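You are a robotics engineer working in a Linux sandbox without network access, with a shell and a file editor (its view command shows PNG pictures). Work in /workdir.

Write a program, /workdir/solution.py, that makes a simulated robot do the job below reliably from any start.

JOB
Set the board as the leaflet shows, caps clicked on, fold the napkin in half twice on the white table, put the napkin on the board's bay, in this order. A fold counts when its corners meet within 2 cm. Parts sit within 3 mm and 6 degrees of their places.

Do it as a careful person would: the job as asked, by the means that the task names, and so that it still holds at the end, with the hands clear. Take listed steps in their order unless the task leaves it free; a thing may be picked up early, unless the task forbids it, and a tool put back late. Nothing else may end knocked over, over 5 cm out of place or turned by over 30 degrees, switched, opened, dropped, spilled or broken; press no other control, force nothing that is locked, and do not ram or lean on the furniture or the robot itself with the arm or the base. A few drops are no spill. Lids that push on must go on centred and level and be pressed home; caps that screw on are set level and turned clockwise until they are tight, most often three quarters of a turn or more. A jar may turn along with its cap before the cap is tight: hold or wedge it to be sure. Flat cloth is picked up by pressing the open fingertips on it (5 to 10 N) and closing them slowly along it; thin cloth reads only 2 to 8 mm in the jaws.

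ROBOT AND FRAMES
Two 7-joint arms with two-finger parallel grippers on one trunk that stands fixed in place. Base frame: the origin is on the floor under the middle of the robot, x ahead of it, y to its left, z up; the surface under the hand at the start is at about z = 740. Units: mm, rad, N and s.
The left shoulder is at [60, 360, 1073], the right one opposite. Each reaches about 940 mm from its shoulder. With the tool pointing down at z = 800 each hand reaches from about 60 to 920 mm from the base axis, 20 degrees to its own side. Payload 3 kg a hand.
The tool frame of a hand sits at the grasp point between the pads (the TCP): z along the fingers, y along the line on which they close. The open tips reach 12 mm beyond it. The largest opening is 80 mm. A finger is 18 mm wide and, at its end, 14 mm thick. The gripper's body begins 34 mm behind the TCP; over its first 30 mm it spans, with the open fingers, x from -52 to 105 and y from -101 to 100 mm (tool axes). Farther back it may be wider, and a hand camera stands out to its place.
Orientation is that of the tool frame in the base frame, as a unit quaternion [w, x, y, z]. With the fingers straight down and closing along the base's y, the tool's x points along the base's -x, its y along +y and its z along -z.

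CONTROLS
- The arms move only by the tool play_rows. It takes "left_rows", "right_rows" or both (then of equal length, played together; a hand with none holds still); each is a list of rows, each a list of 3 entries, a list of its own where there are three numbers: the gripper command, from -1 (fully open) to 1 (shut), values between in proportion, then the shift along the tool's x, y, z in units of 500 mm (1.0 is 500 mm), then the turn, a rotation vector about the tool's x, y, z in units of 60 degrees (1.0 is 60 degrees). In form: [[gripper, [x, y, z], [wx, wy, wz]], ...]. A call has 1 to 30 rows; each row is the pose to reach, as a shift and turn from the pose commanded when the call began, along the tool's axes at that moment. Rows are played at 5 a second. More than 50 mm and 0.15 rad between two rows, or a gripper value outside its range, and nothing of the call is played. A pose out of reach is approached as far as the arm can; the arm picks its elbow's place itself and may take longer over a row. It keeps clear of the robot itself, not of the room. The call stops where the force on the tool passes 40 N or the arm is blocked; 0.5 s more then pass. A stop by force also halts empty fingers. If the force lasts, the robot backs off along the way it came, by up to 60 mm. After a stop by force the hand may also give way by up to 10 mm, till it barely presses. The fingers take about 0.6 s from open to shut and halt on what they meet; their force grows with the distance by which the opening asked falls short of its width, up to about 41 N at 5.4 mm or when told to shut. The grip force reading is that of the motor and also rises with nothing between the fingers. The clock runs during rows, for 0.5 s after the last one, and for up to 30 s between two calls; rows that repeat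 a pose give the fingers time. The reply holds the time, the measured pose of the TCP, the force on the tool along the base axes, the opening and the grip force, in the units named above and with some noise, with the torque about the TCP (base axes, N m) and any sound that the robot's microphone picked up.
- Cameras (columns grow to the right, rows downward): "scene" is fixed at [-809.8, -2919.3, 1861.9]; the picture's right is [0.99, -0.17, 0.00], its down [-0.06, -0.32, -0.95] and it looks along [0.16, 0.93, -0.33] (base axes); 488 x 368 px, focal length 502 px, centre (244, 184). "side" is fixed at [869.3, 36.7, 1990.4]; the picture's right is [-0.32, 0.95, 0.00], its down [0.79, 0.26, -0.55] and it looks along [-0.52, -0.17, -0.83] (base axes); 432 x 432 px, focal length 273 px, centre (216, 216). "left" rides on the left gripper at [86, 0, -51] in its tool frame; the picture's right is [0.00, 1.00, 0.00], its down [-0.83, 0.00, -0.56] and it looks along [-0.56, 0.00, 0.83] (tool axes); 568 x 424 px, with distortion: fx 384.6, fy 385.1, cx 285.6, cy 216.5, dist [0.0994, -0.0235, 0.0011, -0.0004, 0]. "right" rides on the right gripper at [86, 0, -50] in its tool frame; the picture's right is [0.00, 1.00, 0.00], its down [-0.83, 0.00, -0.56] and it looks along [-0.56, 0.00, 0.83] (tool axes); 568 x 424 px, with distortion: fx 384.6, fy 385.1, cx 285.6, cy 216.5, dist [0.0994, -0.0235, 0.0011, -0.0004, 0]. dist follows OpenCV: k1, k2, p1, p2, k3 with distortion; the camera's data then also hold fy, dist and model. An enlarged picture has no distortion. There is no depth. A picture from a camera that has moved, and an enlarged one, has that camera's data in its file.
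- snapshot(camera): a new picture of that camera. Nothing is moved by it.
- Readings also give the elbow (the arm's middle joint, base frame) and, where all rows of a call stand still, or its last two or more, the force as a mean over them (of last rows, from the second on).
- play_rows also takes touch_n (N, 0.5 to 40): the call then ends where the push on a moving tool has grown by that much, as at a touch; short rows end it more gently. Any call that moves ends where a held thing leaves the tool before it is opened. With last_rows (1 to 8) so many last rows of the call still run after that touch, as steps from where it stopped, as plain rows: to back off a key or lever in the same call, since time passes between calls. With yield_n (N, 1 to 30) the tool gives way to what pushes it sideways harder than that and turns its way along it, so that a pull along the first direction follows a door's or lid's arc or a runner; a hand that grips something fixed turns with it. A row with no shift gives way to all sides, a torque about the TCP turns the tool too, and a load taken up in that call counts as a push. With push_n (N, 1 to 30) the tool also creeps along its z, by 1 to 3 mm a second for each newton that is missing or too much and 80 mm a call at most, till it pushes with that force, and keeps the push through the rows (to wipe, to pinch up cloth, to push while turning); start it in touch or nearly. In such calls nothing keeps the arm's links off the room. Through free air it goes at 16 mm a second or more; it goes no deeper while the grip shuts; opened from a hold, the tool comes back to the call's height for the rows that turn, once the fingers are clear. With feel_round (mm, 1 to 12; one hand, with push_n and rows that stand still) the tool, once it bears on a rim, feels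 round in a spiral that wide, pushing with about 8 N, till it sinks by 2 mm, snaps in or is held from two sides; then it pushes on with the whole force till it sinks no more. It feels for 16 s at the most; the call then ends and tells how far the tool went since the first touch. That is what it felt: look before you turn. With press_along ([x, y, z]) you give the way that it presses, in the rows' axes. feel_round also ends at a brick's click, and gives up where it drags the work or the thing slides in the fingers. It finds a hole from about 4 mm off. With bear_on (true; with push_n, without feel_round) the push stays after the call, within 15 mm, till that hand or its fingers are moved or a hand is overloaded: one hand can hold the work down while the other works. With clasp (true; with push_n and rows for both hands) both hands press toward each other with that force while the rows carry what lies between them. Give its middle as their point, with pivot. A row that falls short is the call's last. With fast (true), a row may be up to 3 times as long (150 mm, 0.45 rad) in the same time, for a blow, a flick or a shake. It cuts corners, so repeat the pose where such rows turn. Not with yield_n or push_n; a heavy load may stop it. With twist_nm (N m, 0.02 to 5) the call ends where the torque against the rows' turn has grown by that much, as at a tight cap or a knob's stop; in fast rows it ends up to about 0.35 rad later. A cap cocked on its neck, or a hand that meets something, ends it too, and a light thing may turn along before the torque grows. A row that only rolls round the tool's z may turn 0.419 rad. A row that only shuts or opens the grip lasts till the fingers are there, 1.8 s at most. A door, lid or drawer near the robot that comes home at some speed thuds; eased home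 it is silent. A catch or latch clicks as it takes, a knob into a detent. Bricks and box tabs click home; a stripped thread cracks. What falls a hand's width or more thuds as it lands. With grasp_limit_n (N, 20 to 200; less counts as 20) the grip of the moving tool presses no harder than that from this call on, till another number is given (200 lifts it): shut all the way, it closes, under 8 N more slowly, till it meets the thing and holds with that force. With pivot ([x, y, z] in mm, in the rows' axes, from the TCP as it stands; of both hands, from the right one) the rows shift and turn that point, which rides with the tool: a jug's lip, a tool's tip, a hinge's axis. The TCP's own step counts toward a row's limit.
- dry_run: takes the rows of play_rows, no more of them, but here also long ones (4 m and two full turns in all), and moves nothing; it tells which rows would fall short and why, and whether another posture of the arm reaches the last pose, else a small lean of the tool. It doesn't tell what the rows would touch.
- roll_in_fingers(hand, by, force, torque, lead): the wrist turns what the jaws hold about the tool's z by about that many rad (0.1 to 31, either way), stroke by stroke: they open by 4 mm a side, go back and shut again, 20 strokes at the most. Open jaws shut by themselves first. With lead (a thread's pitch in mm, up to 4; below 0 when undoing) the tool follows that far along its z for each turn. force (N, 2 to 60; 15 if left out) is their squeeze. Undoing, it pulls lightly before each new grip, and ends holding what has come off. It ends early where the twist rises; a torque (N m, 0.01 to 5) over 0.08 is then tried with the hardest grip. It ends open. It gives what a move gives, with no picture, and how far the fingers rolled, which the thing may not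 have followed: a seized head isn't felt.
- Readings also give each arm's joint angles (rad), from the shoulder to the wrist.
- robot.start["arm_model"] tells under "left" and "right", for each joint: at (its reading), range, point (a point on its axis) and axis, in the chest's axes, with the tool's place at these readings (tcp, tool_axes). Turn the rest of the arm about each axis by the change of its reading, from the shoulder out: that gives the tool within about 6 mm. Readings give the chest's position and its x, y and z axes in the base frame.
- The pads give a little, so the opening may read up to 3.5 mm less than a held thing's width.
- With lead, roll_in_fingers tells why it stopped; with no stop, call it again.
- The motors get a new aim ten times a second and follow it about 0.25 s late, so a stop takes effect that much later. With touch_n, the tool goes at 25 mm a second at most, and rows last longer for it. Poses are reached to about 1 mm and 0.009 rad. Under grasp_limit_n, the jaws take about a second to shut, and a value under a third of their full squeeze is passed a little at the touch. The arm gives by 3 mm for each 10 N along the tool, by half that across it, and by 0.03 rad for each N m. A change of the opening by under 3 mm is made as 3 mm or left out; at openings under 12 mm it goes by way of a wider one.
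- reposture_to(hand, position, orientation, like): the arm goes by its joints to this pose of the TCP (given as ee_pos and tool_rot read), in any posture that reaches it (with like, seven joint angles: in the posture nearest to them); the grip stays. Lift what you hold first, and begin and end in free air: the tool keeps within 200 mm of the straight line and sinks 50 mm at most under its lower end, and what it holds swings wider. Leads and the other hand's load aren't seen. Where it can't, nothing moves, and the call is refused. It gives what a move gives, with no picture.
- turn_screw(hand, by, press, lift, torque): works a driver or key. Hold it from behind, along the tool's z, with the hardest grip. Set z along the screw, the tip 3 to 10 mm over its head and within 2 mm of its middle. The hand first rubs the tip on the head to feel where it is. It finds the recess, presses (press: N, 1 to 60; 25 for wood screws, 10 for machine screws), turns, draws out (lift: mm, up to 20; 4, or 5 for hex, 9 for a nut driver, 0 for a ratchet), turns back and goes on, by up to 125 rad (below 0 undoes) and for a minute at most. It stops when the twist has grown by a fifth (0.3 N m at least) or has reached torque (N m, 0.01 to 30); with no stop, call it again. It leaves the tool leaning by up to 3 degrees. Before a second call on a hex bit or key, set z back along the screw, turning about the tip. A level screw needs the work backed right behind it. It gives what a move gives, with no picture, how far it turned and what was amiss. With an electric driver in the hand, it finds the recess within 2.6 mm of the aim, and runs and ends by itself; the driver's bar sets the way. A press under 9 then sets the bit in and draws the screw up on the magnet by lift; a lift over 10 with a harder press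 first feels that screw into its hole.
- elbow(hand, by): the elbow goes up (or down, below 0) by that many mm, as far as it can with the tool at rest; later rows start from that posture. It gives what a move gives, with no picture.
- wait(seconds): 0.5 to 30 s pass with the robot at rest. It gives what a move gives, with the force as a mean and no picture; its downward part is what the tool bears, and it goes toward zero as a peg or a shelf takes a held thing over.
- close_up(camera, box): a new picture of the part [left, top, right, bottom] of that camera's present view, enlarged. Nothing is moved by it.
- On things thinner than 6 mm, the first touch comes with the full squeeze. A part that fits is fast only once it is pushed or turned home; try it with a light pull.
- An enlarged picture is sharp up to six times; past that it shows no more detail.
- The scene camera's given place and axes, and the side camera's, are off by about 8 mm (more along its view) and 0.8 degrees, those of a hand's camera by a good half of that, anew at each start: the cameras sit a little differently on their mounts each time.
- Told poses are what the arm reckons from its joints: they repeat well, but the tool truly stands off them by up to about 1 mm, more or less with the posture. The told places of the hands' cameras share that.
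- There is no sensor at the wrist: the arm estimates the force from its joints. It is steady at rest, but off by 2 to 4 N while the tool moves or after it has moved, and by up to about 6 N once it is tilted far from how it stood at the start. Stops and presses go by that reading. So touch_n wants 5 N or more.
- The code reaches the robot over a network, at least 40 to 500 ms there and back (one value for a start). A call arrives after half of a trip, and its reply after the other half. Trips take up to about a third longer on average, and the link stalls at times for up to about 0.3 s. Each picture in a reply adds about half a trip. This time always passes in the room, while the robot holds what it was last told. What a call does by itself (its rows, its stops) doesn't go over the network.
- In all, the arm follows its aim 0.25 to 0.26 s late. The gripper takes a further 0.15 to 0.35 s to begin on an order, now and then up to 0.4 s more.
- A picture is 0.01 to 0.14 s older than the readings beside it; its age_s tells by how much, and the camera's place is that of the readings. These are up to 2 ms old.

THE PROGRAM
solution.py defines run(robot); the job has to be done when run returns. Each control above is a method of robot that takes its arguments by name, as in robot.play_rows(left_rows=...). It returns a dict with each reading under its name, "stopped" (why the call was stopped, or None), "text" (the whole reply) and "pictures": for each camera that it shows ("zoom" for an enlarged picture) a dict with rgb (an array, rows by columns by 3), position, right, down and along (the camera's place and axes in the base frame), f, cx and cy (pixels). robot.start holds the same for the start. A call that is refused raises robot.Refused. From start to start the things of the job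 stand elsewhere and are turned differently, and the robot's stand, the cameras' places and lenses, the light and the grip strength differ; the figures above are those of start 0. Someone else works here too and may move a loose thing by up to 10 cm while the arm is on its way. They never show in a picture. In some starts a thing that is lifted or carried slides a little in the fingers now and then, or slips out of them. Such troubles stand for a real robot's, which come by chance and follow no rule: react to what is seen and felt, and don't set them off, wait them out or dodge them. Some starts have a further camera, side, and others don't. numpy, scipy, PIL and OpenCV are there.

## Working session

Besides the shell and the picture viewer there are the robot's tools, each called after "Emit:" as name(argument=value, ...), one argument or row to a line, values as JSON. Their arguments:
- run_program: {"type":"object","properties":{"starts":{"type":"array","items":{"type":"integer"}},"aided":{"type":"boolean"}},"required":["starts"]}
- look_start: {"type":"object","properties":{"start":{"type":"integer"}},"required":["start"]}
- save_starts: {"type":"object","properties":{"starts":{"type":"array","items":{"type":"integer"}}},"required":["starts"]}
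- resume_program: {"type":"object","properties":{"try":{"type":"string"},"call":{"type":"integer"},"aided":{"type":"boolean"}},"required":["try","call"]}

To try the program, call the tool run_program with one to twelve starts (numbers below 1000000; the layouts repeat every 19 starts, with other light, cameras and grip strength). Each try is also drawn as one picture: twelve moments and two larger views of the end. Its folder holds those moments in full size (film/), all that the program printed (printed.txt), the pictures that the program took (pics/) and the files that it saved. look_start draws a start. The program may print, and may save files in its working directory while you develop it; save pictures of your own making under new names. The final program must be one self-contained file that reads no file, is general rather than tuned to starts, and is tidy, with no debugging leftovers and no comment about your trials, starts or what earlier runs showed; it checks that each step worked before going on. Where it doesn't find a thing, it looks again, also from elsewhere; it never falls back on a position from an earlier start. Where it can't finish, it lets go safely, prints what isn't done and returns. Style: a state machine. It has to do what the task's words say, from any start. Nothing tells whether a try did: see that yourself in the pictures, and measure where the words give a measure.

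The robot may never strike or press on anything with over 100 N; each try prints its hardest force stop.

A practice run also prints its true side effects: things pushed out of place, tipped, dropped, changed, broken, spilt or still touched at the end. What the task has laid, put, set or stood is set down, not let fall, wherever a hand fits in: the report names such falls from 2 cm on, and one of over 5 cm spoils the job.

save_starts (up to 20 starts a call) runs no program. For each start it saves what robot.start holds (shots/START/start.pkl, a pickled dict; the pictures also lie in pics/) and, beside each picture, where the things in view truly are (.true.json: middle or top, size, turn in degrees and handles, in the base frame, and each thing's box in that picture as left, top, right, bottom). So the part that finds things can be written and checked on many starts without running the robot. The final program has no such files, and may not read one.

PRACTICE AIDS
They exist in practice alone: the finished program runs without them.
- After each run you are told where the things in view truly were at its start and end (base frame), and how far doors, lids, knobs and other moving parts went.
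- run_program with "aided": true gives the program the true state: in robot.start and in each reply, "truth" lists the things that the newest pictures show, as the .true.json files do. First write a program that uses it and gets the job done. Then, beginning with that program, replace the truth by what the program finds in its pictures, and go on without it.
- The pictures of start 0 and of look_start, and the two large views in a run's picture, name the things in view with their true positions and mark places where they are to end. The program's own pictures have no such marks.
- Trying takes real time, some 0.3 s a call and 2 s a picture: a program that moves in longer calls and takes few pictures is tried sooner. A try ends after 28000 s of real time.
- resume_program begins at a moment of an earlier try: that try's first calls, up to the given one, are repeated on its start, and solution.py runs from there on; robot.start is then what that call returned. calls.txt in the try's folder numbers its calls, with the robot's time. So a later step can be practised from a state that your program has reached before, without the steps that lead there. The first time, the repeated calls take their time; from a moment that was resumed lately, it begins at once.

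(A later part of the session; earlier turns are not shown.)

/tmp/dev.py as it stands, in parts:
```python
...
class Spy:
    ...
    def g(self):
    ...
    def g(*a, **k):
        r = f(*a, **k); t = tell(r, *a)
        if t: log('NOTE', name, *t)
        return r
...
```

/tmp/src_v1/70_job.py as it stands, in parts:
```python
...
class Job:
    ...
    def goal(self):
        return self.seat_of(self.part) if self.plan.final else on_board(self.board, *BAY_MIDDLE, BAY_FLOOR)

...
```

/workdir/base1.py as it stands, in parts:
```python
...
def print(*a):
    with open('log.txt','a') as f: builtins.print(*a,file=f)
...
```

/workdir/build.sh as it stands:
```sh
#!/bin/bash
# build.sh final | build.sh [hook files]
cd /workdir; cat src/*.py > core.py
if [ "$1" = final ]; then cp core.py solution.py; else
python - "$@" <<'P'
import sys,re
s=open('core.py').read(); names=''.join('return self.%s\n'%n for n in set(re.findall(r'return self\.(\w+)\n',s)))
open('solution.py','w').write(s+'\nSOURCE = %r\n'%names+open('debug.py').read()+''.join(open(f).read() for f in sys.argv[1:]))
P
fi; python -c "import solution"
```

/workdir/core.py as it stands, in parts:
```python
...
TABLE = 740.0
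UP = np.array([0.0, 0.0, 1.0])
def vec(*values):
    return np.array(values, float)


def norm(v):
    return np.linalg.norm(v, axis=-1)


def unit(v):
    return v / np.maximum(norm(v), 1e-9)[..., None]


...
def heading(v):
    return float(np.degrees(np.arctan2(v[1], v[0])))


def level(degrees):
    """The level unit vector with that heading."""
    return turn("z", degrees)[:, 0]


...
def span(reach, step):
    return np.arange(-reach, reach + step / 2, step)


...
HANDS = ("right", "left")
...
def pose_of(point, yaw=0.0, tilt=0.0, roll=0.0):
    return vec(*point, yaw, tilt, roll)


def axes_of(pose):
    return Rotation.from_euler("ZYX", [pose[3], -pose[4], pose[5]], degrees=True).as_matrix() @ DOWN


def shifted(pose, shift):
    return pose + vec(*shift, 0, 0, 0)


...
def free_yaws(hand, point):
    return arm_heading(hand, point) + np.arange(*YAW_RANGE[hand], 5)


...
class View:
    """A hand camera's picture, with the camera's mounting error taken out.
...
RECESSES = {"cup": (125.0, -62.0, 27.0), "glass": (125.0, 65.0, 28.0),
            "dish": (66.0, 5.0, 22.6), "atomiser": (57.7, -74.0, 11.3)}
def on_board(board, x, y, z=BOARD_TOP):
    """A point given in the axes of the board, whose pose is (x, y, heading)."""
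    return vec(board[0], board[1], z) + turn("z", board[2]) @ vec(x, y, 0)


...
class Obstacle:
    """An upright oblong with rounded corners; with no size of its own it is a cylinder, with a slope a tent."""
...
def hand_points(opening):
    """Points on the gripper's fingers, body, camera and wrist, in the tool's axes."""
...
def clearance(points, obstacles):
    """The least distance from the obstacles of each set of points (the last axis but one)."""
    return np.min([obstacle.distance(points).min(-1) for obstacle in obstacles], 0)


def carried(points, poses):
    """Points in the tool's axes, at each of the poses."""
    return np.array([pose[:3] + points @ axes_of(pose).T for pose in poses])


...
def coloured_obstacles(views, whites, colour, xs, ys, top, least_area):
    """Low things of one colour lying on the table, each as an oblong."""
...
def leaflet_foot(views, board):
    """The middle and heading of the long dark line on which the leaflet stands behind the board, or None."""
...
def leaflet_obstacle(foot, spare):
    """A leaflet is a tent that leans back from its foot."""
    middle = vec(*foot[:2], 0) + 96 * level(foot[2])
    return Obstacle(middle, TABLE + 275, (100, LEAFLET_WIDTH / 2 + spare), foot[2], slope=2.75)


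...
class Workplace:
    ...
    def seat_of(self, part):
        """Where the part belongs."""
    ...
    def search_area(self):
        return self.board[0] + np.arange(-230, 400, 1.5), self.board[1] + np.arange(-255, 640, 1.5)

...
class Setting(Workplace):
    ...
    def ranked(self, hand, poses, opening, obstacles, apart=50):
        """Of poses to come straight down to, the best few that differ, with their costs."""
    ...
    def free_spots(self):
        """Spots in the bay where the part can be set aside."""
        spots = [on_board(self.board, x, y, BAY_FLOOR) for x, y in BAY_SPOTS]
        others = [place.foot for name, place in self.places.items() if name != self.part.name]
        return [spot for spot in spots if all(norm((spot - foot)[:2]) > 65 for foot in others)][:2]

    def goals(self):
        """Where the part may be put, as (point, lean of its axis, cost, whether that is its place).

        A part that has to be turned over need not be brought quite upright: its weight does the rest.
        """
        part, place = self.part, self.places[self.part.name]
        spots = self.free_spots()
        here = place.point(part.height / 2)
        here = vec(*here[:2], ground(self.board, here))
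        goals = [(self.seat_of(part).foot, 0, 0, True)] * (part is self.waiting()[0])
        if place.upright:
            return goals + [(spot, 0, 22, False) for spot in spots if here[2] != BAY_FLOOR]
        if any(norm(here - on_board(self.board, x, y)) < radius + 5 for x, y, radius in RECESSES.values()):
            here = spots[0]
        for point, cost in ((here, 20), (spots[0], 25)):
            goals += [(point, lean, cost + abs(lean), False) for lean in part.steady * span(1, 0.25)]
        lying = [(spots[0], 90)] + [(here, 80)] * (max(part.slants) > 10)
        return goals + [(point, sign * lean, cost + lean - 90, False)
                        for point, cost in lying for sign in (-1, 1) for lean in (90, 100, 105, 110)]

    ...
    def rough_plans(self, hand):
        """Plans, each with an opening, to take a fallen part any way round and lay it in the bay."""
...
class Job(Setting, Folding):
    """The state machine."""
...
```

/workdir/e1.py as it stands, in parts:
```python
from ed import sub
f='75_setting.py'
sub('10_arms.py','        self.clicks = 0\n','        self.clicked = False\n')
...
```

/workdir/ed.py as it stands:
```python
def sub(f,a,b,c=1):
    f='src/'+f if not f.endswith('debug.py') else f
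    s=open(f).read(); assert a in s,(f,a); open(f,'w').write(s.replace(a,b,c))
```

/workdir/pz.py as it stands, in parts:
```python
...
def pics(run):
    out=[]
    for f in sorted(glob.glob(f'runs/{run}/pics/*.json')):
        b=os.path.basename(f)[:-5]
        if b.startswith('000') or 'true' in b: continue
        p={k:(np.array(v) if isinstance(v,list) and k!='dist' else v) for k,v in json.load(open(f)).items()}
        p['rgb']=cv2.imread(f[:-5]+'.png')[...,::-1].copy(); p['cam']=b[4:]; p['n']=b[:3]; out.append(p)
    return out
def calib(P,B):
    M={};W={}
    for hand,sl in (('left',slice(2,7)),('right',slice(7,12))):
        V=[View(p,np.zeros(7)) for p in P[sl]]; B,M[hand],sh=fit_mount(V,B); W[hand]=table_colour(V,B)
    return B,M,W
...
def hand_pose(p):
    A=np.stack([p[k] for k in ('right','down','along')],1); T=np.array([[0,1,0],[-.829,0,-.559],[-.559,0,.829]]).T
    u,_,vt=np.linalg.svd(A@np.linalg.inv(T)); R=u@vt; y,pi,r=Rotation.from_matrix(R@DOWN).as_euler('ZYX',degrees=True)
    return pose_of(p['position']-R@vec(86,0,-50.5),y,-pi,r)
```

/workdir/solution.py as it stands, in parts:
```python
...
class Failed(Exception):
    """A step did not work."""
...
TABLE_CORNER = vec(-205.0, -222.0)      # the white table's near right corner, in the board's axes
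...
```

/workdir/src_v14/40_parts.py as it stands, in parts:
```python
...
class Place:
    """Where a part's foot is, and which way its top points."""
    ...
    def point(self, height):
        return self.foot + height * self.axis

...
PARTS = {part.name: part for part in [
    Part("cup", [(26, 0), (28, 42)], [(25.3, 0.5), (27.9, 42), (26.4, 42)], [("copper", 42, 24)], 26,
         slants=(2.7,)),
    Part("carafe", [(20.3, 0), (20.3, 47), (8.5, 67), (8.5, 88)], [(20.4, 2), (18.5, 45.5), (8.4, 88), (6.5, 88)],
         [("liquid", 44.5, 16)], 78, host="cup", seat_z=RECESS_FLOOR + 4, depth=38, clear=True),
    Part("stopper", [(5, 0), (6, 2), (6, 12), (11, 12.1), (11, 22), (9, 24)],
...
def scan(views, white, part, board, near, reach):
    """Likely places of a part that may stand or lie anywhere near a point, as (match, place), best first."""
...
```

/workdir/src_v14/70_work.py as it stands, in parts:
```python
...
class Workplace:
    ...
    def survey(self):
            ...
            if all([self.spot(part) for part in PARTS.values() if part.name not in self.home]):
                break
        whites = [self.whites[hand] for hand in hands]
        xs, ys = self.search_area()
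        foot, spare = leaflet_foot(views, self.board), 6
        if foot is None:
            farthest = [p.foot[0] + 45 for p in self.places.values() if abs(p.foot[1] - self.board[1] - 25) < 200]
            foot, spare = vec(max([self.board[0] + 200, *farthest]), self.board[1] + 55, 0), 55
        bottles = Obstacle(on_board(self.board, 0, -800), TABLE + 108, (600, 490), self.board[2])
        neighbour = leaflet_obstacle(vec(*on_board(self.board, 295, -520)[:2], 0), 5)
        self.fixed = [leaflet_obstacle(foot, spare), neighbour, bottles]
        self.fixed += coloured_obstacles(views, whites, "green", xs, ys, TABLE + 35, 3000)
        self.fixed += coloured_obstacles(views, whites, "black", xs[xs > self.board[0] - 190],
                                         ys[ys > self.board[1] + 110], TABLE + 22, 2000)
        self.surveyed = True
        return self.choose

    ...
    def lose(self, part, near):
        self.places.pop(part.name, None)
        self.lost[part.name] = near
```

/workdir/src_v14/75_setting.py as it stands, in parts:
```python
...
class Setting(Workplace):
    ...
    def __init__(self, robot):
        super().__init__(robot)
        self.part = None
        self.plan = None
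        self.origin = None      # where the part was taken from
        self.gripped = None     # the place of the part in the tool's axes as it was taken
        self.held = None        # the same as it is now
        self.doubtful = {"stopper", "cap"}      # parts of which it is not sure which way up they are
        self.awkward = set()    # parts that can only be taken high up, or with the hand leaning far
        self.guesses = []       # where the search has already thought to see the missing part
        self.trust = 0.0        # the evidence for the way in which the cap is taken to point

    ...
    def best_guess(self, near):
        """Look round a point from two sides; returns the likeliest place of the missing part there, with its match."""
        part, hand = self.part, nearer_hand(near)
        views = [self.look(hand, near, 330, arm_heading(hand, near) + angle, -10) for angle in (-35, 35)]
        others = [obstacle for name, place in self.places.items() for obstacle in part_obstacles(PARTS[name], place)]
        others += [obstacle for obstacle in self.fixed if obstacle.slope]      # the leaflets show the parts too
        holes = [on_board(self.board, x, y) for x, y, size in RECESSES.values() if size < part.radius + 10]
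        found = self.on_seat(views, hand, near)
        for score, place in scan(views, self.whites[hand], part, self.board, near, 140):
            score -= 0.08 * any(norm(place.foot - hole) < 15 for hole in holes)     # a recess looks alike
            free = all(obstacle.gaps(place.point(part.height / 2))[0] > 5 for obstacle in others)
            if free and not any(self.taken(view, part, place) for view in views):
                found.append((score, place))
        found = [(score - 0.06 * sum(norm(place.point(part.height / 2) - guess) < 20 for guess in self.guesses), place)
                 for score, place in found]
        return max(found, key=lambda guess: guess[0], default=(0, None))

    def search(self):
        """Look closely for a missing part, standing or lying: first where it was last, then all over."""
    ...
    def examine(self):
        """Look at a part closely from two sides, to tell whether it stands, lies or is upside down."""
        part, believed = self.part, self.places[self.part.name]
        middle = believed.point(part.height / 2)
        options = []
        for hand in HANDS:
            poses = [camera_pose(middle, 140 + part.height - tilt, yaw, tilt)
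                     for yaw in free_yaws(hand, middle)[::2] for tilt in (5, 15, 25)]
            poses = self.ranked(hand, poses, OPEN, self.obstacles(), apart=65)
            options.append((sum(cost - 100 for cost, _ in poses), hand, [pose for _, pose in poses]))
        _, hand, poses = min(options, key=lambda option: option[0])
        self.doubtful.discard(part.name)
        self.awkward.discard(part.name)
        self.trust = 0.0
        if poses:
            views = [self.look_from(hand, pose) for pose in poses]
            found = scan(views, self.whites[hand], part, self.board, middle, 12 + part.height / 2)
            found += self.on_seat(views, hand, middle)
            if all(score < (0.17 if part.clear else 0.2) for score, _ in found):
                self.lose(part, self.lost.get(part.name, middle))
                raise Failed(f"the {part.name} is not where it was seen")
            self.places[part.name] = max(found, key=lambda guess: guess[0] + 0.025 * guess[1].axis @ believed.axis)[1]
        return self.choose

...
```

View /workdir/v/b.png

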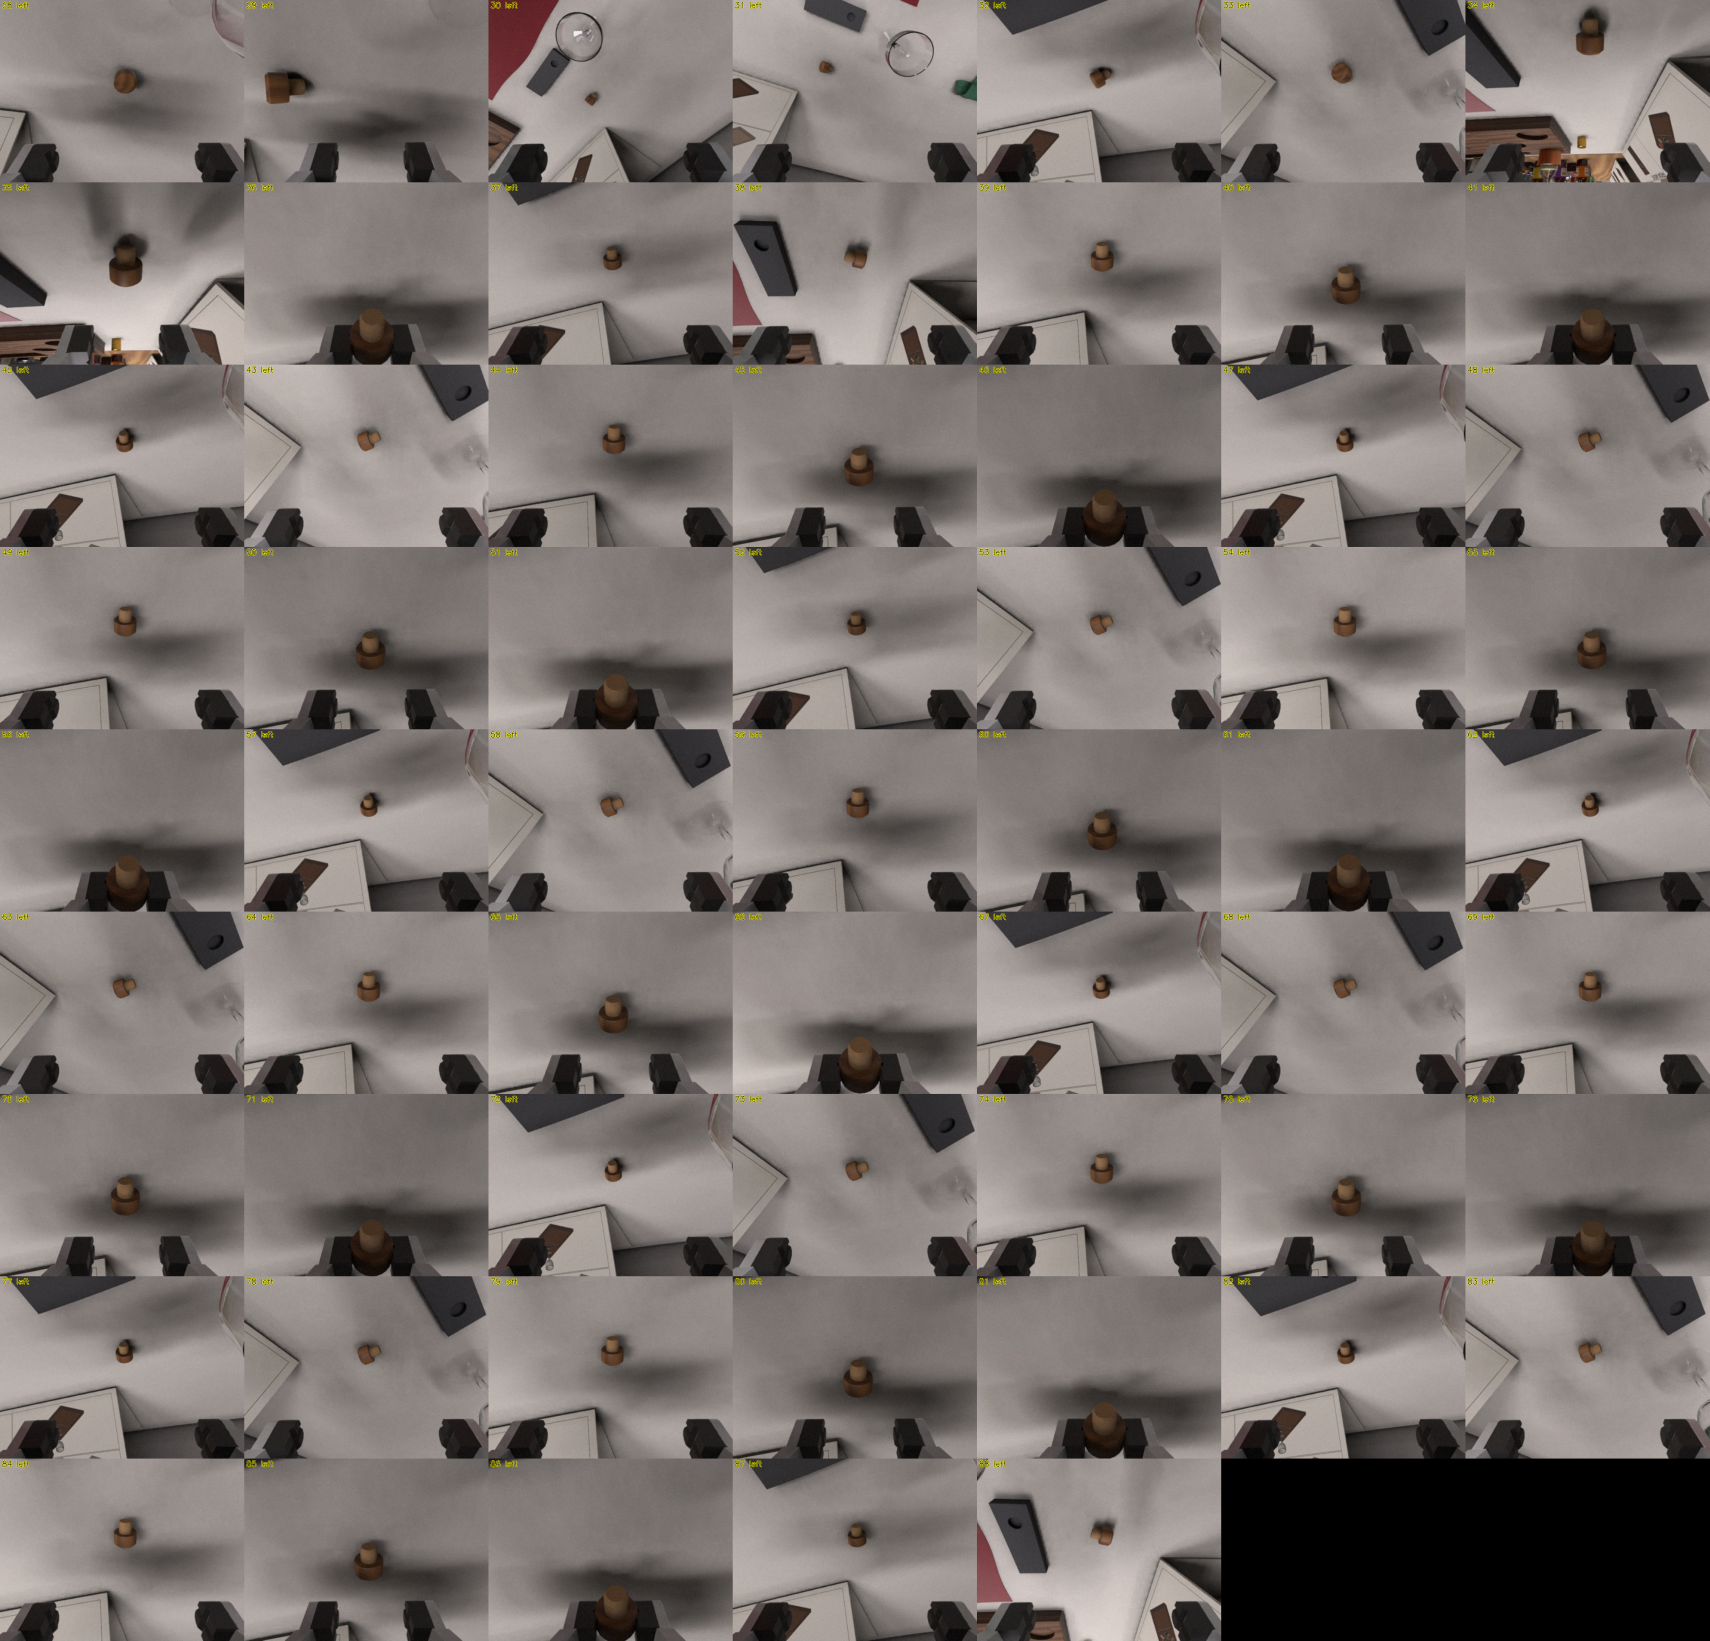

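View /workdir/v/a.png

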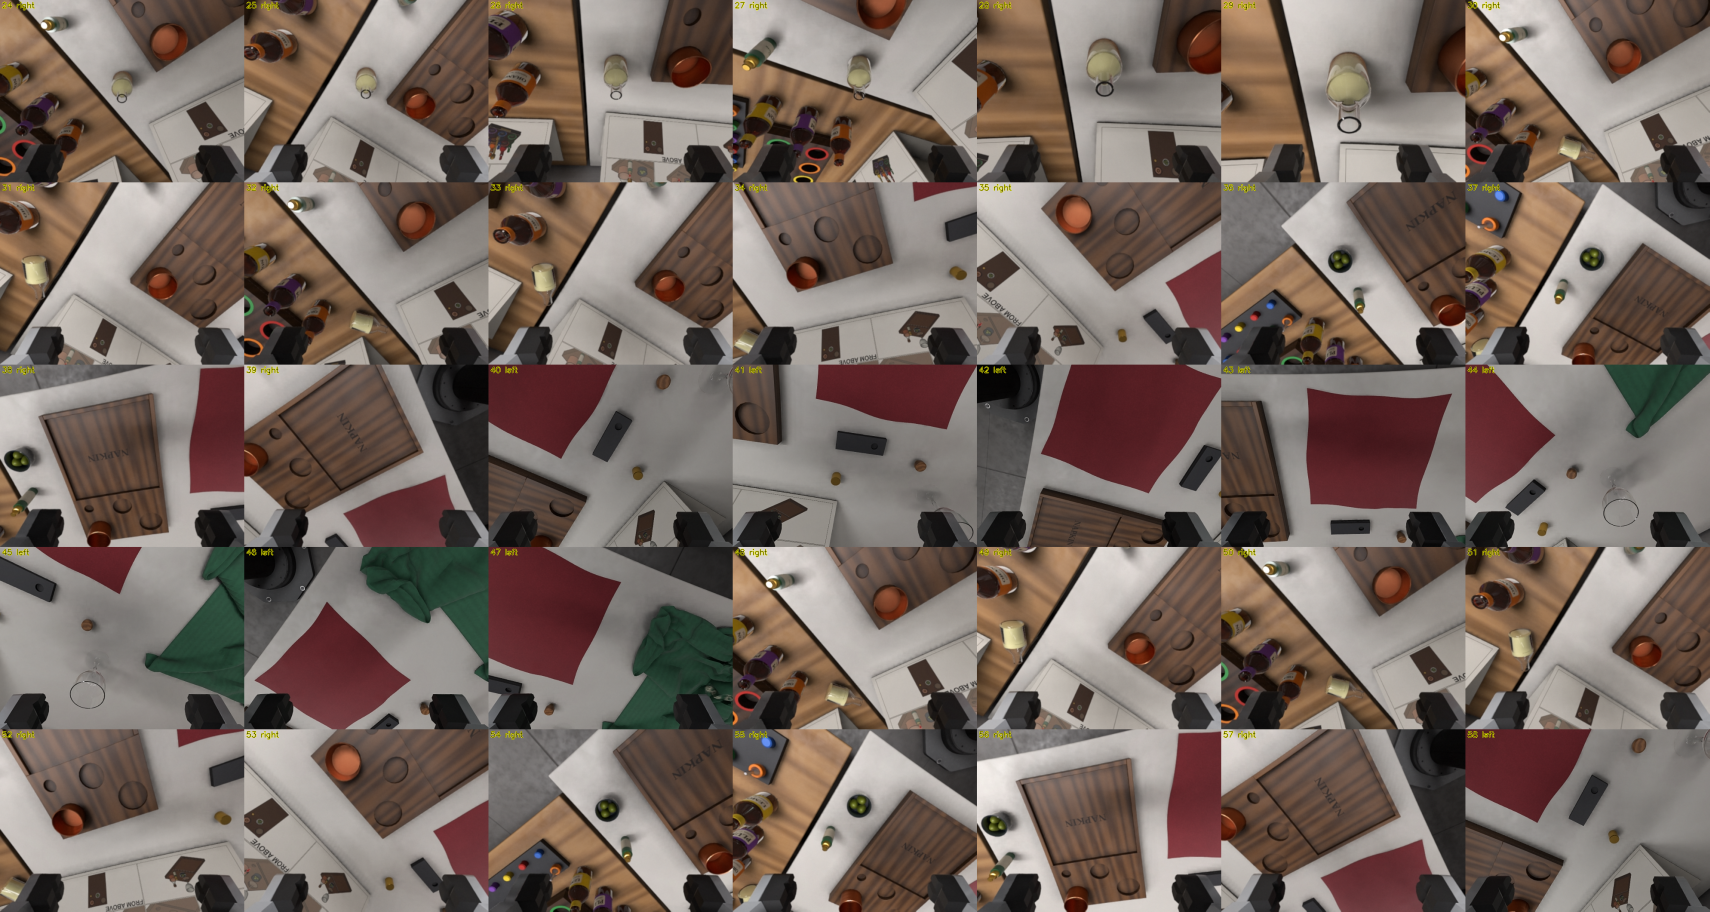

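```bash
cd /workdir; grep -n "^def scan" -A48 src/40_parts.py | sed -n 1,62p; grep -n 'Part("stopper"' -A3 src/40_parts.py;  grep -n 'Part("carafe"' -A3 src/40_parts.py; cat > t60.py <<'E'
from pz import *
import time
class R:
    start={}; Refused=Exception
def job_for(run,B):
    P=pics(run); B,M,W=calib(P,np.array([*B,0.]))
    j=Job(R()); j.board,j.mounts,j.whites=B,M,W
    views=[View(p,M[p['cam']]) for p in P[12:18]]; whites=[W[p['cam']] for p in P[12:18]]
    xs,ys=j.search_area(); foot=leaflet_foot(views,B)
    j.fixed=[leaflet_obstacle(foot,6),leaflet_obstacle(vec(*on_board(B,295,-520)[:2],0),5),Obstacle(on_board(B,0,-800),TABLE+108,(600,490),B[2])]
    j.fixed+=coloured_obstacles(views,whites,"green",xs,ys,TABLE+35,3000)+coloured_obstacles(views,whites,"black",xs[xs>B[0]-190],ys[ys>B[1]+110],TABLE+22,2000)
    j.feasible=lambda plan: True
    return j,P
def show(j):
    plans=sorted((p for h in HANDS for p in j.plans(h)),key=lambda p:p.cost)
    for p in plans[:4]: print('   ',p.hand,p.pick[:5],p.put[:5],p.goal.axis.round(2),p.final,round(p.cost))
    return plans
if __name__=='__main__':
    j,P=job_for('065_start1254',(515,-160))
    j.home=['cup','carafe']
    for n in j.home: j.places[n]=j.seat_of(PARTS[n])
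    for n,xy in dict(glass=(675,222),dish=(451,-311),atomiser=(384,-330),cap=(721,-190)).items(): j.places[n]=Place(vec(*xy,TABLE),UP)
    j.part=part=PARTS['stopper']
    for a,b in ((32,33),(42,43)):
        V=[View(P[i],j.mounts['left']) for i in (a,b)]
        f=scan(V,j.whites['left'],part,j.board,vec(755,120,750),25)
        s,pl=max(f,key=lambda g:g[0]); print(s,pl); j.places['stopper']=pl
        plans=show(j)
    for i in (34,35,36,39,40,41): print(i,hand_pose(P[i]))
    j,P=job_for('065_start1260',(565,-210))
    part=PARTS['carafe']
    for a,b in ((30,31),(32,33)):
        V=[View(P[i],j.mounts['right']) for i in (a,b)]
        for near,reach in ((vec(730,-380,750),140),(vec(830,-470,750),60)):
            print([(round(s,2),pl.point(part.height/2),pl.axis) for s,pl in scan(V,j.whites['right'],part,j.board,near,reach)[:3]])
E
time python t60.py
```

```text
307:def scan(views, white, part, board, near, reach):
308-    """Likely places of a part that may stand or lie anywhere near a point, as (match, place), best first."""
309-    step = max(2.5, part.radius / 5)
310-    spots = vec(*near[:2], 0) + grid(span(reach, step), span(reach, step), [0])
311-    spots[:, 2] = ground(board, spots, part.radius)
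312-    tints = tint(views, white, part, spots) * (in_board_axes(board, spots) > TABLE_CORNER - part.radius / 2).all(1)
313-    tints[norm(spots - on_board(board, *RECESSES["atomiser"][:2])) < 12] = 0    # that hole looks like a small part
314-    spots, tints = spots[tints > 0.3], tints[tints > 0.3]
315-    rough = []
316-    for tile in np.unique(spots[:, :2] // 70, axis=0):
317-        inside = (spots[:, :2] // 70 == tile).all(1)
318-        middle = spots[inside].mean(0)
319-        for rest in part.resting_places(range(0, 360, 10 if part.height > 80 else 15)):
320-            place, shifts = Place(middle + rest.foot, rest.axis), spots[inside] - middle
321-            scores = tints[inside] * np.mean([coverage(v, part, place, shifts, step) for v in views], 0)
322-            rough.append((scores.max(), Place(spots[inside][scores.argmax()] + rest.foot, rest.axis)))
323-    return refined(views, part, board, rough)
324-
325-
326:def scan_seat(views, white, part, board, seat):
327-    """The same for a part that has fallen onto its seat, and stands or leans there."""
328-    step = max(2.5, part.radius / 5)
329-    shifts = grid(span(3 * step, step), span(3 * step, step), np.arange(0, part.depth + step, step))
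330-    rough = []
331-    for axis in [UP] + [turn("z", a) @ turn("y", lean) @ UP for a in range(0, 360, 15) for lean in (12, 24, 36, 48)]:
332-        place = Place(seat + part.resting(axis).foot[2] * UP, axis)
333-        scores = np.mean([coverage(view, part, place, shifts, step) for view in views], 0)
334-        rough.append((scores.max(), Place(place.foot + shifts[scores.argmax()], axis)))
335-    return [(score * tint(views, white, part, place.foot[None])[0], place)
336-            for score, place in refined(views, part, board, rough)]
337-
338-
339-def refined(views, part, board, rough):
340-    """Of rough places with their matches, the best few that differ, fitted closely; best first."""
341-    tried, found = [], []
342-    for _, place in sorted(rough, key=lambda guess: -guess[0]):
343-        middle = place.point(part.height / 2)
344-        if len(tried) < 14 and not any(norm(middle - m) < part.radius and place.axis @ a > 0.8 for m, a in tried):
345-            tried.append((middle, place.axis))
346-            turns = np.linalg.svd(place.axis[None])[2][1:] * 8
347-            foot, axis, _ = fit_pose(views, part, place.foot, place.axis, np.eye(3) * 3, turns, middle, 0.004)
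348-            score = np.mean([coverage(view, part, Place(foot, axis)) for view in views])
349-            rest = settled(part, Place(foot, axis), board)
350-            found.append((score, rest) if rest else (0.8 * score, Place(foot, axis)))
351-    return sorted(found, key=lambda guess: -guess[0])
352-
353-
86:    Part("stopper", [(5, 0), (6, 2), (6, 12), (11, 12.1), (11, 22), (9, 24)],
87-         [(5.3, 0.4), (11, 12.1), (11, 22), (9, 24)], [("wood", 23, 9)], 20,
88-         host="carafe", seat_z=RECESS_FLOOR + 81, depth=12, click_force=26, least_match=0.2,
89-         slants=(0.0, 26.3)),
84:    Part("carafe", [(20.3, 0), (20.3, 47), (8.5, 67), (8.5, 88)], [(20.4, 2), (18.5, 45.5), (8.4, 88), (6.5, 88)],
85-         [("liquid", 44.5, 16)], 78, host="cup", seat_z=RECESS_FLOOR + 4, depth=38, clear=True),
86-    Part("stopper", [(5, 0), (6, 2), (6, 12), (11, 12.1), (11, 22), (9, 24)],
87-         [(5.3, 0.4), (11, 12.1), (11, 22), (9, 24)], [("wood", 23, 9)], 20,
0.38137122854310457 Place(foot=array([762.2, 127.4, 744.5]), axis=array([-0.1, -0.9,  0.4]))
    left [761.  109.5 757.2 -93.9  25. ] [770.9 114.3 756.2 -14.1  -1.3] [ 1.  -0.2  0. ] False 116
    left [761.  109.5 757.2 -93.9  25. ] [764.1 107.4 756.2 -74.1  -1.3] [ 0.3 -1.   0. ] False 119
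    left [761.  109.5 756.9 -93.9  20. ] [764.1 107.5 756.9 -74.1  -6.3] [ 0.3 -1.   0. ] False 120
    left [761.  109.5 756.9 -93.9  20. ] [770.7 114.3 756.9 -14.1  -6.3] [ 1.  -0.2  0. ] False 121
0.38502655813530845 Place(foot=array([746.9, 118.9, 751. ]), axis=array([ 1. , -0.2,  0. ]))
    left [766.5 114.5 754.5 -12.8   0. ] [766.4 114.3 756.  -14.2   0. ] [ 1.  -0.2  0. ] False 112
    left [766.5 114.5 755.2 -12.8   5. ] [766.4 114.3 756.7 -14.2   5. ] [ 1.  -0.2  0. ] False 112
    left [766.5 114.5 755.9 -12.8  10. ] [766.4 114.3 757.4 -14.2  10. ] [ 1.  -0.2 -0. ] False 112
    left [766.5 114.5 756.4 -12.8  15. ] [766.4 114.3 757.9 -14.2  15. ] [ 1.  -0.2  0. ] False 112
34 [761.4 109.  840.9 -94.1  25.3  -0.1]
35 [761.4 109.2 798.3 -94.1  25.2  -0.2]
36 [771.3 114.6 782.3 -14.4  -1.1   0.1]
39 [768.5 113.9 838.5 -14.7   0.4   0. ]
40 [768.4 115.1 795.9 -15.2  -0.2  -0. ]
41 [769.  114.5 781.7 -14.7   0.2   0.1]
[(np.float64(0.1), array([ 838.9, -437.8,  760.3]), array([ 0., -1.,  0.])), (np.float64(0.1), array([ 834.8, -441.3,  760.3]), array([0.1, 1. , 0. ])), (np.float64(0.09), array([ 834.3, -441.5,  760.3]), array([-0.2, -1. ,  0. ]))]
[(np.float64(0.1), array([ 834.2, -441.3,  760.3]), array([0.1, 1. , 0. ])), (np.float64(0.09), array([ 827.7, -447. ,  760.3]), array([1. , 0.3, 0. ])), (np.float64(0.08), array([ 825.1, -444.5,  760.3]), array([0.3, 1. , 0. ]))]
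[(np.float64(0.11), array([ 835.4, -442.3,  760.3]), array([0., 1., 0.])), (np.float64(0.1), array([ 829. , -448.1,  760.3]), array([1. , 0.3, 0. ])), (np.float64(0.09), array([ 829.7, -440.4,  760.3]), array([ 0., -1.,  0.]))]
[(np.float64(0.1), array([ 828.5, -448. ,  760.3]), array([1. , 0.3, 0. ])), (np.float64(0.1), array([ 831.5, -443.1,  760.3]), array([-0.,  1.,  0.])), (np.float64(0.09), array([ 827.3, -440.6,  760.3]), array([ 0., -1.,  0.]))]
real	0m30.330s
user	0m31.374s
sys	0m0.234s
```

```bash
cd /workdir; grep -n "TABLE_CORNER" src/*.py; python - <<'E'
from ed import sub
sub('75_setting.py','''        if any(norm(here - on_board(self.board, x, y)) < radius + 5 for x, y, radius in RECESSES.values()):
            here = spots[0]''','''        sunk = any(norm(here - on_board(self.board, x, y)) < radius + 5 for x, y, radius in RECESSES.values())
        if sunk or self.tries[part.name] > 4:
            here = spots[0]''')
sub('75_setting.py','''[(here, 80)] * (max(part.slants) > 10)''','''[(here, 80)] * bool(max(part.slants) > 10 and place.axis[2] < -0.9)''')
E
cat src/*.py > core.py; cat > t61.py <<'E'
from t60 import *
import core
j,P=job_for('065_start1254',(515,-160))
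j.home=['cup','carafe']
for n in j.home: j.places[n]=j.seat_of(PARTS[n])
for n,xy in dict(glass=(675,222),dish=(451,-311),atomiser=(384,-330),cap=(721,-190)).items(): j.places[n]=Place(vec(*xy,TABLE),UP)
j.part=part=PARTS['stopper']
for pl in (Place(vec(762.2,127.4,744.5),unit(vec(-0.1,-0.9,0.44))),Place(vec(746.9,118.9,751),unit(vec(1,-.2,0)))):
    j.places['stopper']=pl
    for k in range(3):
        print(k); plans=show(j)
        if not plans or plans[0].final: break
        j.places['stopper']=plans[0].goal
j,P=job_for('065_start1260',(565,-210))
core.TABLE_CORNER=core.TABLE_CORNER-vec(0,70)
part=j.part=PARTS['carafe']
j.home=['cup']; j.places['cup']=j.seat_of(PARTS['cup'])
for n,xy in dict(glass=(814,234),dish=(473,-387),atomiser=(561,-405),cap=(798,13),stopper=(737,184)).items(): j.places[n]=Place(vec(*xy,TABLE),UP)
for a,b in ((30,31),(32,33)):
    V=[View(P[i],j.mounts['right']) for i in (a,b)]
    for near,reach in ((vec(715,-380,750),140),(vec(800,-450,750),140)):
        f=scan(V,j.whites['right'],part,j.board,near,reach)
        print([(round(s,2),pl.point(part.height/2),pl.axis) for s,pl in f[:3]])
j.places['carafe']=f[0][1]
show(j); j.awkward.add('carafe'); print('awk'); show(j)
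print('rough',[(p.hand,p.pick,o) for h in HANDS for p,o in j.rough_plans(h)][:3])
E
time python t61.py
```

```text
src/30_board.py:10:TABLE_CORNER = vec(-205.0, -222.0)      # the white table's near right corner, in the board's axes
src/40_parts.py:312:    tints = tint(views, white, part, spots) * (in_board_axes(board, spots) > TABLE_CORNER - part.radius / 2).all(1)
0
    left [760.2 109.5 757.2 -96.3  25. ] [ 488.1 -156.6  769.1  -45.4   -0.9] [ 0.7 -0.7  0. ] False 126
    left [760.2 109.5 756.9 -96.3  20. ] [ 488.  -156.5  769.9  -45.4   -5.9] [ 0.7 -0.7  0. ] False 127
    left [760.2 109.5 757.2 -96.3  25. ] [ 478.7 -159.1  769.1 -105.4   -0.9] [-0.3 -1.   0. ] False 130
    left [760.2 109.5 756.9 -96.3  20. ] [ 478.8 -158.9  769.9 -105.4   -5.9] [-0.3 -1.   0. ] False 130
1
    right [ 486.9 -155.4  770.1  -45.4  -50. ] [ 478.8 -150.9  774.5   26.5   28.6] [0.2 0.1 1. ] False 65
    right [ 486.9 -155.4  770.1  -45.4  -50. ] [ 478.9 -148.1  774.5  -33.5   28.6] [ 0.2 -0.1  1. ] False 69
    right [ 486.9 -155.4  770.1  -45.4  -50. ] [ 478.8 -150.9  774.5   26.5   28.6] [0.2 0.1 1. ] False 70
    right [ 486.9 -155.4  770.1  -45.4  -50. ] [ 478.9 -148.1  774.5  -33.5   28.6] [ 0.2 -0.1  1. ] False 74
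2
    right [ 482.7 -149.   773.6   26.5  -10. ] [ 641.3 -221.7  854.    13.4    1.4] [-0. -0.  1.] True 8
    right [ 482.7 -149.   773.6   26.5   -5. ] [ 641.3 -221.7  854.    13.4    6.4] [0. 0. 1.] True 9
    right [ 482.7 -149.   773.6   26.5  -15. ] [ 641.3 -221.7  854.    13.4   -3.6] [-0. -0.  1.] True 9
    right [ 482.7 -149.   773.6   26.5    0. ] [ 641.3 -221.7  854.    13.4   11.4] [-0. -0.  1.] True 10
0
    left [766.5 115.  754.5 -11.3   0. ] [ 486.9 -155.4  769.   -45.4    0. ] [ 0.7 -0.7  0. ] False 122
    left [766.5 115.  755.2 -11.3   5. ] [ 486.9 -155.4  769.7  -45.4    5. ] [ 0.7 -0.7  0. ] False 122
    left [766.5 115.  755.9 -11.3  10. ] [ 486.9 -155.4  770.4  -45.4   10. ] [ 0.7 -0.7 -0. ] False 122
    left [766.5 115.  756.4 -11.3  15. ] [ 486.9 -155.4  770.9  -45.4   15. ] [ 0.7 -0.7  0. ] False 122
1
    right [ 486.9 -155.4  770.1  -45.4  -50. ] [ 478.7 -151.   774.5   26.5   28.6] [0.2 0.1 1. ] False 65
    right [ 486.9 -155.4  770.1  -45.4  -50. ] [ 478.9 -148.1  774.5  -33.5   28.6] [ 0.2 -0.1  1. ] False 69
    right [ 486.9 -155.4  770.1  -45.4  -50. ] [ 478.7 -151.   774.5   26.5   28.6] [0.2 0.1 1. ] False 70
    right [ 486.9 -155.4  770.1  -45.4  -50. ] [ 478.9 -148.1  774.5  -33.5   28.6] [ 0.2 -0.1  1. ] False 74
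2
    right [ 482.7 -149.   773.6   26.5  -10. ] [ 641.3 -221.7  854.    13.4    1.4] [0. 0. 1.] True 8
    right [ 482.7 -149.   773.6   26.5   -5. ] [ 641.3 -221.7  854.    13.4    6.4] [0. 0. 1.] True 9
    right [ 482.7 -149.   773.6   26.5  -15. ] [ 641.3 -221.7  854.    13.4   -3.6] [-0.  0.  1.] True 9
    right [ 482.7 -149.   773.6   26.5    0. ] [ 641.3 -221.7  854.    13.4   11.4] [0. 0. 1.] True 10
[(np.float64(0.27), array([ 837.6, -473.5,  760.3]), array([0.8, 0.5, 0. ])), (np.float64(0.18), array([ 801.7, -494.4,  760.3]), array([-0.9, -0.5,  0. ])), (np.float64(0.16), array([ 833.7, -485. ,  760.3]), array([ 0.8, -0.6,  0. ]))]
[(np.float64(0.27), array([ 837.3, -473.4,  760.3]), array([0.8, 0.5, 0. ])), (np.float64(0.18), array([ 801.7, -494.4,  760.3]), array([-0.9, -0.5,  0. ])), (np.float64(0.16), array([ 834.4, -485.3,  760.3]), array([ 0.8, -0.6,  0. ]))]
[(np.float64(0.28), array([ 836.6, -473. ,  760.3]), array([0.8, 0.5, 0. ])), (np.float64(0.17), array([ 801.8, -494.3,  760.3]), array([-0.9, -0.5,  0. ])), (np.float64(0.15), array([ 802.3, -462.9,  760.3]), array([-0.8,  0.6,  0. ]))]
[(np.float64(0.28), array([ 836.6, -473. ,  760.3]), array([0.8, 0.5, 0. ])), (np.float64(0.18), array([ 801.2, -494.1,  760.3]), array([-0.9, -0.5,  0. ])), (np.float64(0.15), array([ 798.7, -461.3,  760.3]), array([-0.8,  0.6,  0. ]))]
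awk
rough []
real	1m10.110s
user	1m11.247s
sys	0m0.215s
```

```bash
cd /workdir; cat > t62.py <<'E'
from t60 import *
j,P=job_for('065_start1260',(565,-210))
part=j.part=PARTS['carafe']
j.home=['cup']; j.places['cup']=j.seat_of(PARTS['cup'])
for n,xy in dict(glass=(814,234),dish=(473,-387),atomiser=(561,-405),cap=(798,13),stopper=(737,184)).items(): j.places[n]=Place(vec(*xy,TABLE),UP)
print(j.fixed[:2])
axis=unit(vec(.85,.53,0))
for short in (0,1):
    if short: j.fixed[2]=Obstacle(on_board(j.board,-200,-800),TABLE+108,(400,490),j.board[2])
    mid=vec(836.6,-473,760.3)
    for k in range(3):
        place=j.places['carafe']=Place(mid-44*axis,axis); j.awkward={'carafe'}
        picks=[p for p in j.picks('right',part,j.obstacles(without='carafe'))]
        obstacles=j.obstacles(without='carafe'); top=mid+part.radius*UP; pull=30*level(heading(j.free_spots()[0]-top))
        poses=[pose_of(top,yaw,tilt) for yaw in free_yaws('right',top) for tilt in span(24,12)]
        poses=[shifted(p,-12*axes_of(p)[:,2]) for p in poses]
        poses=[p for p in poses if clearance(carried(hand_points(0),[p])+pull,obstacles)[0]>2.5]
        print(short,k,mid,'picks',[(round(c),p[3:5]) for c,p in picks[:3]],'drag',[(round(c),p[3:5]) for c,p in j.ranked('right',poses,0,obstacles)])
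        mid=mid+pull
E
time python t62.py
```

```text
[Obstacle(middle=array([ 947.2, -191.2,    0. ]), top=1015.0, half=(100, 216.0), angle=np.float64(-4.0), radius=0.0, caution=1.0, slope=2.75), Obstacle(middle=array([ 956.4, -730.6,    0. ]), top=1015.0, half=(100, 215.0), angle=np.float64(0.0), radius=0.0, caution=1.0, slope=2.75)]
0 0 [ 836.6 -473.   760.3] picks [] drag []
0 1 [ 814.2 -453.1  760.3] picks [] drag [(7, array([-97.,   0.])), (25, array([ 73., -12.]))]
0 2 [ 791.8 -433.1  760.3] picks [] drag [(6, array([-95.7, -12. ])), (7, array([-40.7,  24. ]))]
1 0 [ 836.6 -473.   760.3] picks [] drag [(1, array([ 1.7, 12. ])), (13, array([-88.3,   0. ]))]
1 1 [ 814.2 -453.1  760.3] picks [] drag [(0, array([-2.,  0.])), (6, array([-97.,   0.]))]
1 2 [ 791.8 -433.1  760.3] picks [(24, array([31.9, 14. ])), (15, array([31.9, 17. ])), (9, array([31.9, 20. ]))] drag [(1, array([9.3, 0. ])), (5, array([-85.7, -24. ]))]
real	0m5.664s
user	0m6.270s
sys	0m0.099s
```

```bash
cd /workdir; python - <<'E'
from ed import sub
sub('40_parts.py','''def scan(views, white, part, board, near, reach):
    """Likely places of a part that may stand or lie anywhere near a point, as (match, place), best first."""
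    step = max(2.5, part.radius / 5)
''','''def scan(views, white, part, board, near, reach, beyond):
    """Likely places of a part near a point, up to so far beyond the table's side, as (match, place), best first."""
    step, corner = max(2.5, part.radius / 5), TABLE_CORNER - vec(0, beyond)
''')
sub('40_parts.py','> TABLE_CORNER - part.radius / 2)','> corner - part.radius / 2)')
sub('75_setting.py','''        self.trust = 0.0        # the evidence''','''        self.beyond = Counter()     # how far over the next table each part is sought
        self.trust = 0.0        # the evidence''')
sub('75_setting.py','part, self.board, near, 140):','part, self.board, near, 140, self.beyond[part.name]):')
sub('75_setting.py','''            found = scan(views, self.whites[hand], part, self.board, middle, 12 + part.height / 2)
''','''            reach = 12 + part.height / 2
            found = scan(views, self.whites[hand], part, self.board, middle, reach, self.beyond[part.name])
''')
sub('75_setting.py','''        self.guesses = []
        raise Failed(f"the {part.name} is nowhere''','''        self.guesses, self.beyond[part.name] = [], 70
        raise Failed(f"the {part.name} is nowhere''')
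sub('70_work.py','''        bottles = Obstacle(on_board(self.board, 0, -800), TABLE + 108, (600, 490), self.board[2])
''','''        bottles = [Obstacle(on_board(self.board, x, -800), TABLE + 108, half, self.board[2])
                   for x, half in ((-200, (405, 490)), (0, (600, 425)))]
''')
sub('70_work.py','neighbour, bottles]','neighbour, *bottles]')
E
./build.sh final; grep -n "scan(" solution.py; awk 'length>120' solution.py; grep -i "orange bitters" all_truth.txt | head -2; python -m pyflakes solution.py 2>&1 | head; cat > t63.py <<'E'
from t60 import *
j,P=job_for('065_start1260',(565,-210))
j.fixed[2:3]=[Obstacle(on_board(j.board, x, -800), TABLE + 108, half, j.board[2]) for x, half in ((-200, (405, 490)), (0, (600, 425)))]
part=j.part=PARTS['carafe']
j.home=['cup']; j.places['cup']=j.seat_of(PARTS['cup'])
for n,xy in dict(glass=(814,234),dish=(473,-387),atomiser=(561,-405),cap=(798,13),stopper=(737,184)).items(): j.places[n]=Place(vec(*xy,TABLE),UP)
it=iter([30,31,30,31,30,31,30,31,30,31]); j.look=lambda *a,**k: View(P[next(it)],j.mounts['right']); j.look_from=j.look
j.lose(part,vec(730,-380,750))
print(j.best_guess(vec(730,-380,750)))
j.beyond['carafe']=70
print(j.search().__name__, j.places['carafe']); print(j.examine().__name__, j.places['carafe'])
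axis=unit(vec(.85,.53,0)); mid=vec(836.6,-473,760.3)
for k in range(4):
    place=j.places['carafe']=Place(mid-44*axis,axis); j.awkward={'carafe'}
    obstacles=j.obstacles(without='carafe'); picks=list(j.picks('right',part,obstacles))
    top=mid+part.radius*UP; pull=30*level(heading(j.free_spots()[0]-top))
    poses=[pose_of(top,yaw,tilt) for yaw in free_yaws('right',top) for tilt in span(24,12)]
    poses=[shifted(p,-12*axes_of(p)[:,2]) for p in poses]
    poses=[p for p in poses if clearance(carried(hand_points(0),[p])+pull,obstacles)[0]>2.5]
    print(k,mid,'picks',[(round(c),p[3:5]) for c,p in picks[:3]],'drag',[(round(c),p[3:5]) for c,p in j.ranked('right',poses,0,obstacles)])
    mid=mid+pull
E
time python t63.py; diff -r src_v14 src
```

```text
848:def scan(views, white, part, board, near, reach, beyond):
1355:        for score, place in scan(views, self.whites[hand], part, self.board, near, 140, self.beyond[part.name]):
1400:            found = scan(views, self.whites[hand], part, self.board, middle, reach, self.beyond[part.name])
    orange bitters bottle [690.0, -495.0, 792.0] [45.0, 45.0, 104.0] 0.0
    orange bitters bottle [740.0, -445.0, 792.0] [45.0, 45.0, 104.0] 0.0
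python3.13: No module named pyflakes
(np.float64(0.10045443767744308), Place(foot=array([ 837.5, -393.9,  760.3]), axis=array([ 0., -1.,  0.])))
examine Place(foot=array([ 799.7, -496.6,  760.3]), axis=array([0.8, 0.5, 0. ]))
choose Place(foot=array([ 799.5, -496.6,  760.3]), axis=array([0.8, 0.5, 0. ]))
0 [ 836.6 -473.   760.3] picks [] drag [(6, array([ 1.7, 12. ])), (13, array([-88.3,   0. ]))]
1 [ 814.2 -453.1  760.3] picks [] drag [(1, array([3., 0.])), (6, array([-97.,   0.]))]
2 [ 791.8 -433.1  760.3] picks [(24, array([31.9, 14. ])), (15, array([31.9, 17. ])), (9, array([31.9, 20. ]))] drag [(1, array([14.3,  0. ])), (6, array([-95.7, -12. ]))]
3 [ 769.4 -413.2  760.3] picks [(27, array([31.9, -1. ])), (18, array([31.9,  2. ])), (10, array([31.9,  5. ]))] drag [(1, array([ 15.7, -12. ])), (2, array([-39.3,  12. ]))]
diff -r src_v14/40_parts.py src/40_parts.py
307,309c307,309
< def scan(views, white, part, board, near, reach):
<     """Likely places of a part that may stand or lie anywhere near a point, as (match, place), best first."""
<     step = max(2.5, part.radius / 5)
---
> def scan(views, white, part, board, near, reach, beyond):
>     """Likely places of a part near a point, up to so far beyond the table's side, as (match, place), best first."""
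>     step, corner = max(2.5, part.radius / 5), TABLE_CORNER - vec(0, beyond)
312c312
<     tints = tint(views, white, part, spots) * (in_board_axes(board, spots) > TABLE_CORNER - part.radius / 2).all(1)
---
>     tints = tint(views, white, part, spots) * (in_board_axes(board, spots) > corner - part.radius / 2).all(1)
diff -r src_v14/70_work.py src/70_work.py
141c141,142
<         bottles = Obstacle(on_board(self.board, 0, -800), TABLE + 108, (600, 490), self.board[2])
---
>         bottles = [Obstacle(on_board(self.board, x, -800), TABLE + 108, half, self.board[2])
>                    for x, half in ((-200, (405, 490)), (0, (600, 425)))]
143c144
<         self.fixed = [leaflet_obstacle(foot, spare), neighbour, bottles]
---
>         self.fixed = [leaflet_obstacle(foot, spare), neighbour, *bottles]
diff -r src_v14/75_setting.py src/75_setting.py
54a55
>         self.beyond = Counter()     # how far over the next table each part is sought
72c73
<         for score, place in scan(views, self.whites[hand], part, self.board, near, 140):
---
>         for score, place in scan(views, self.whites[hand], part, self.board, near, 140, self.beyond[part.name]):
97c98
<         self.guesses = []
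---
>         self.guesses, self.beyond[part.name] = [], 70
116c117,118
<             found = scan(views, self.whites[hand], part, self.board, middle, 12 + part.height / 2)
---
>             reach = 12 + part.height / 2
>             found = scan(views, self.whites[hand], part, self.board, middle, reach, self.beyond[part.name])
203c205,206
<         if any(norm(here - on_board(self.board, x, y)) < radius + 5 for x, y, radius in RECESSES.values()):
---
>         sunk = any(norm(here - on_board(self.board, x, y)) < radius + 5 for x, y, radius in RECESSES.values())
>         if sunk or self.tries[part.name] > 4:
207c210
<         lying = [(spots[0], 90)] + [(here, 80)] * (max(part.slants) > 10)
---
>         lying = [(spots[0], 90)] + [(here, 80)] * bool(max(part.slants) > 10 and place.axis[2] < -0.9)
real	0m20.727s
user	0m21.335s
sys	0m0.112s
```

```bash
cd /workdir; mkdir -p src_v15; cp src/* src_v15/; ./build.sh final; cmp solution.py <(cat src/*.py) && echo clean
```

```text
clean
```

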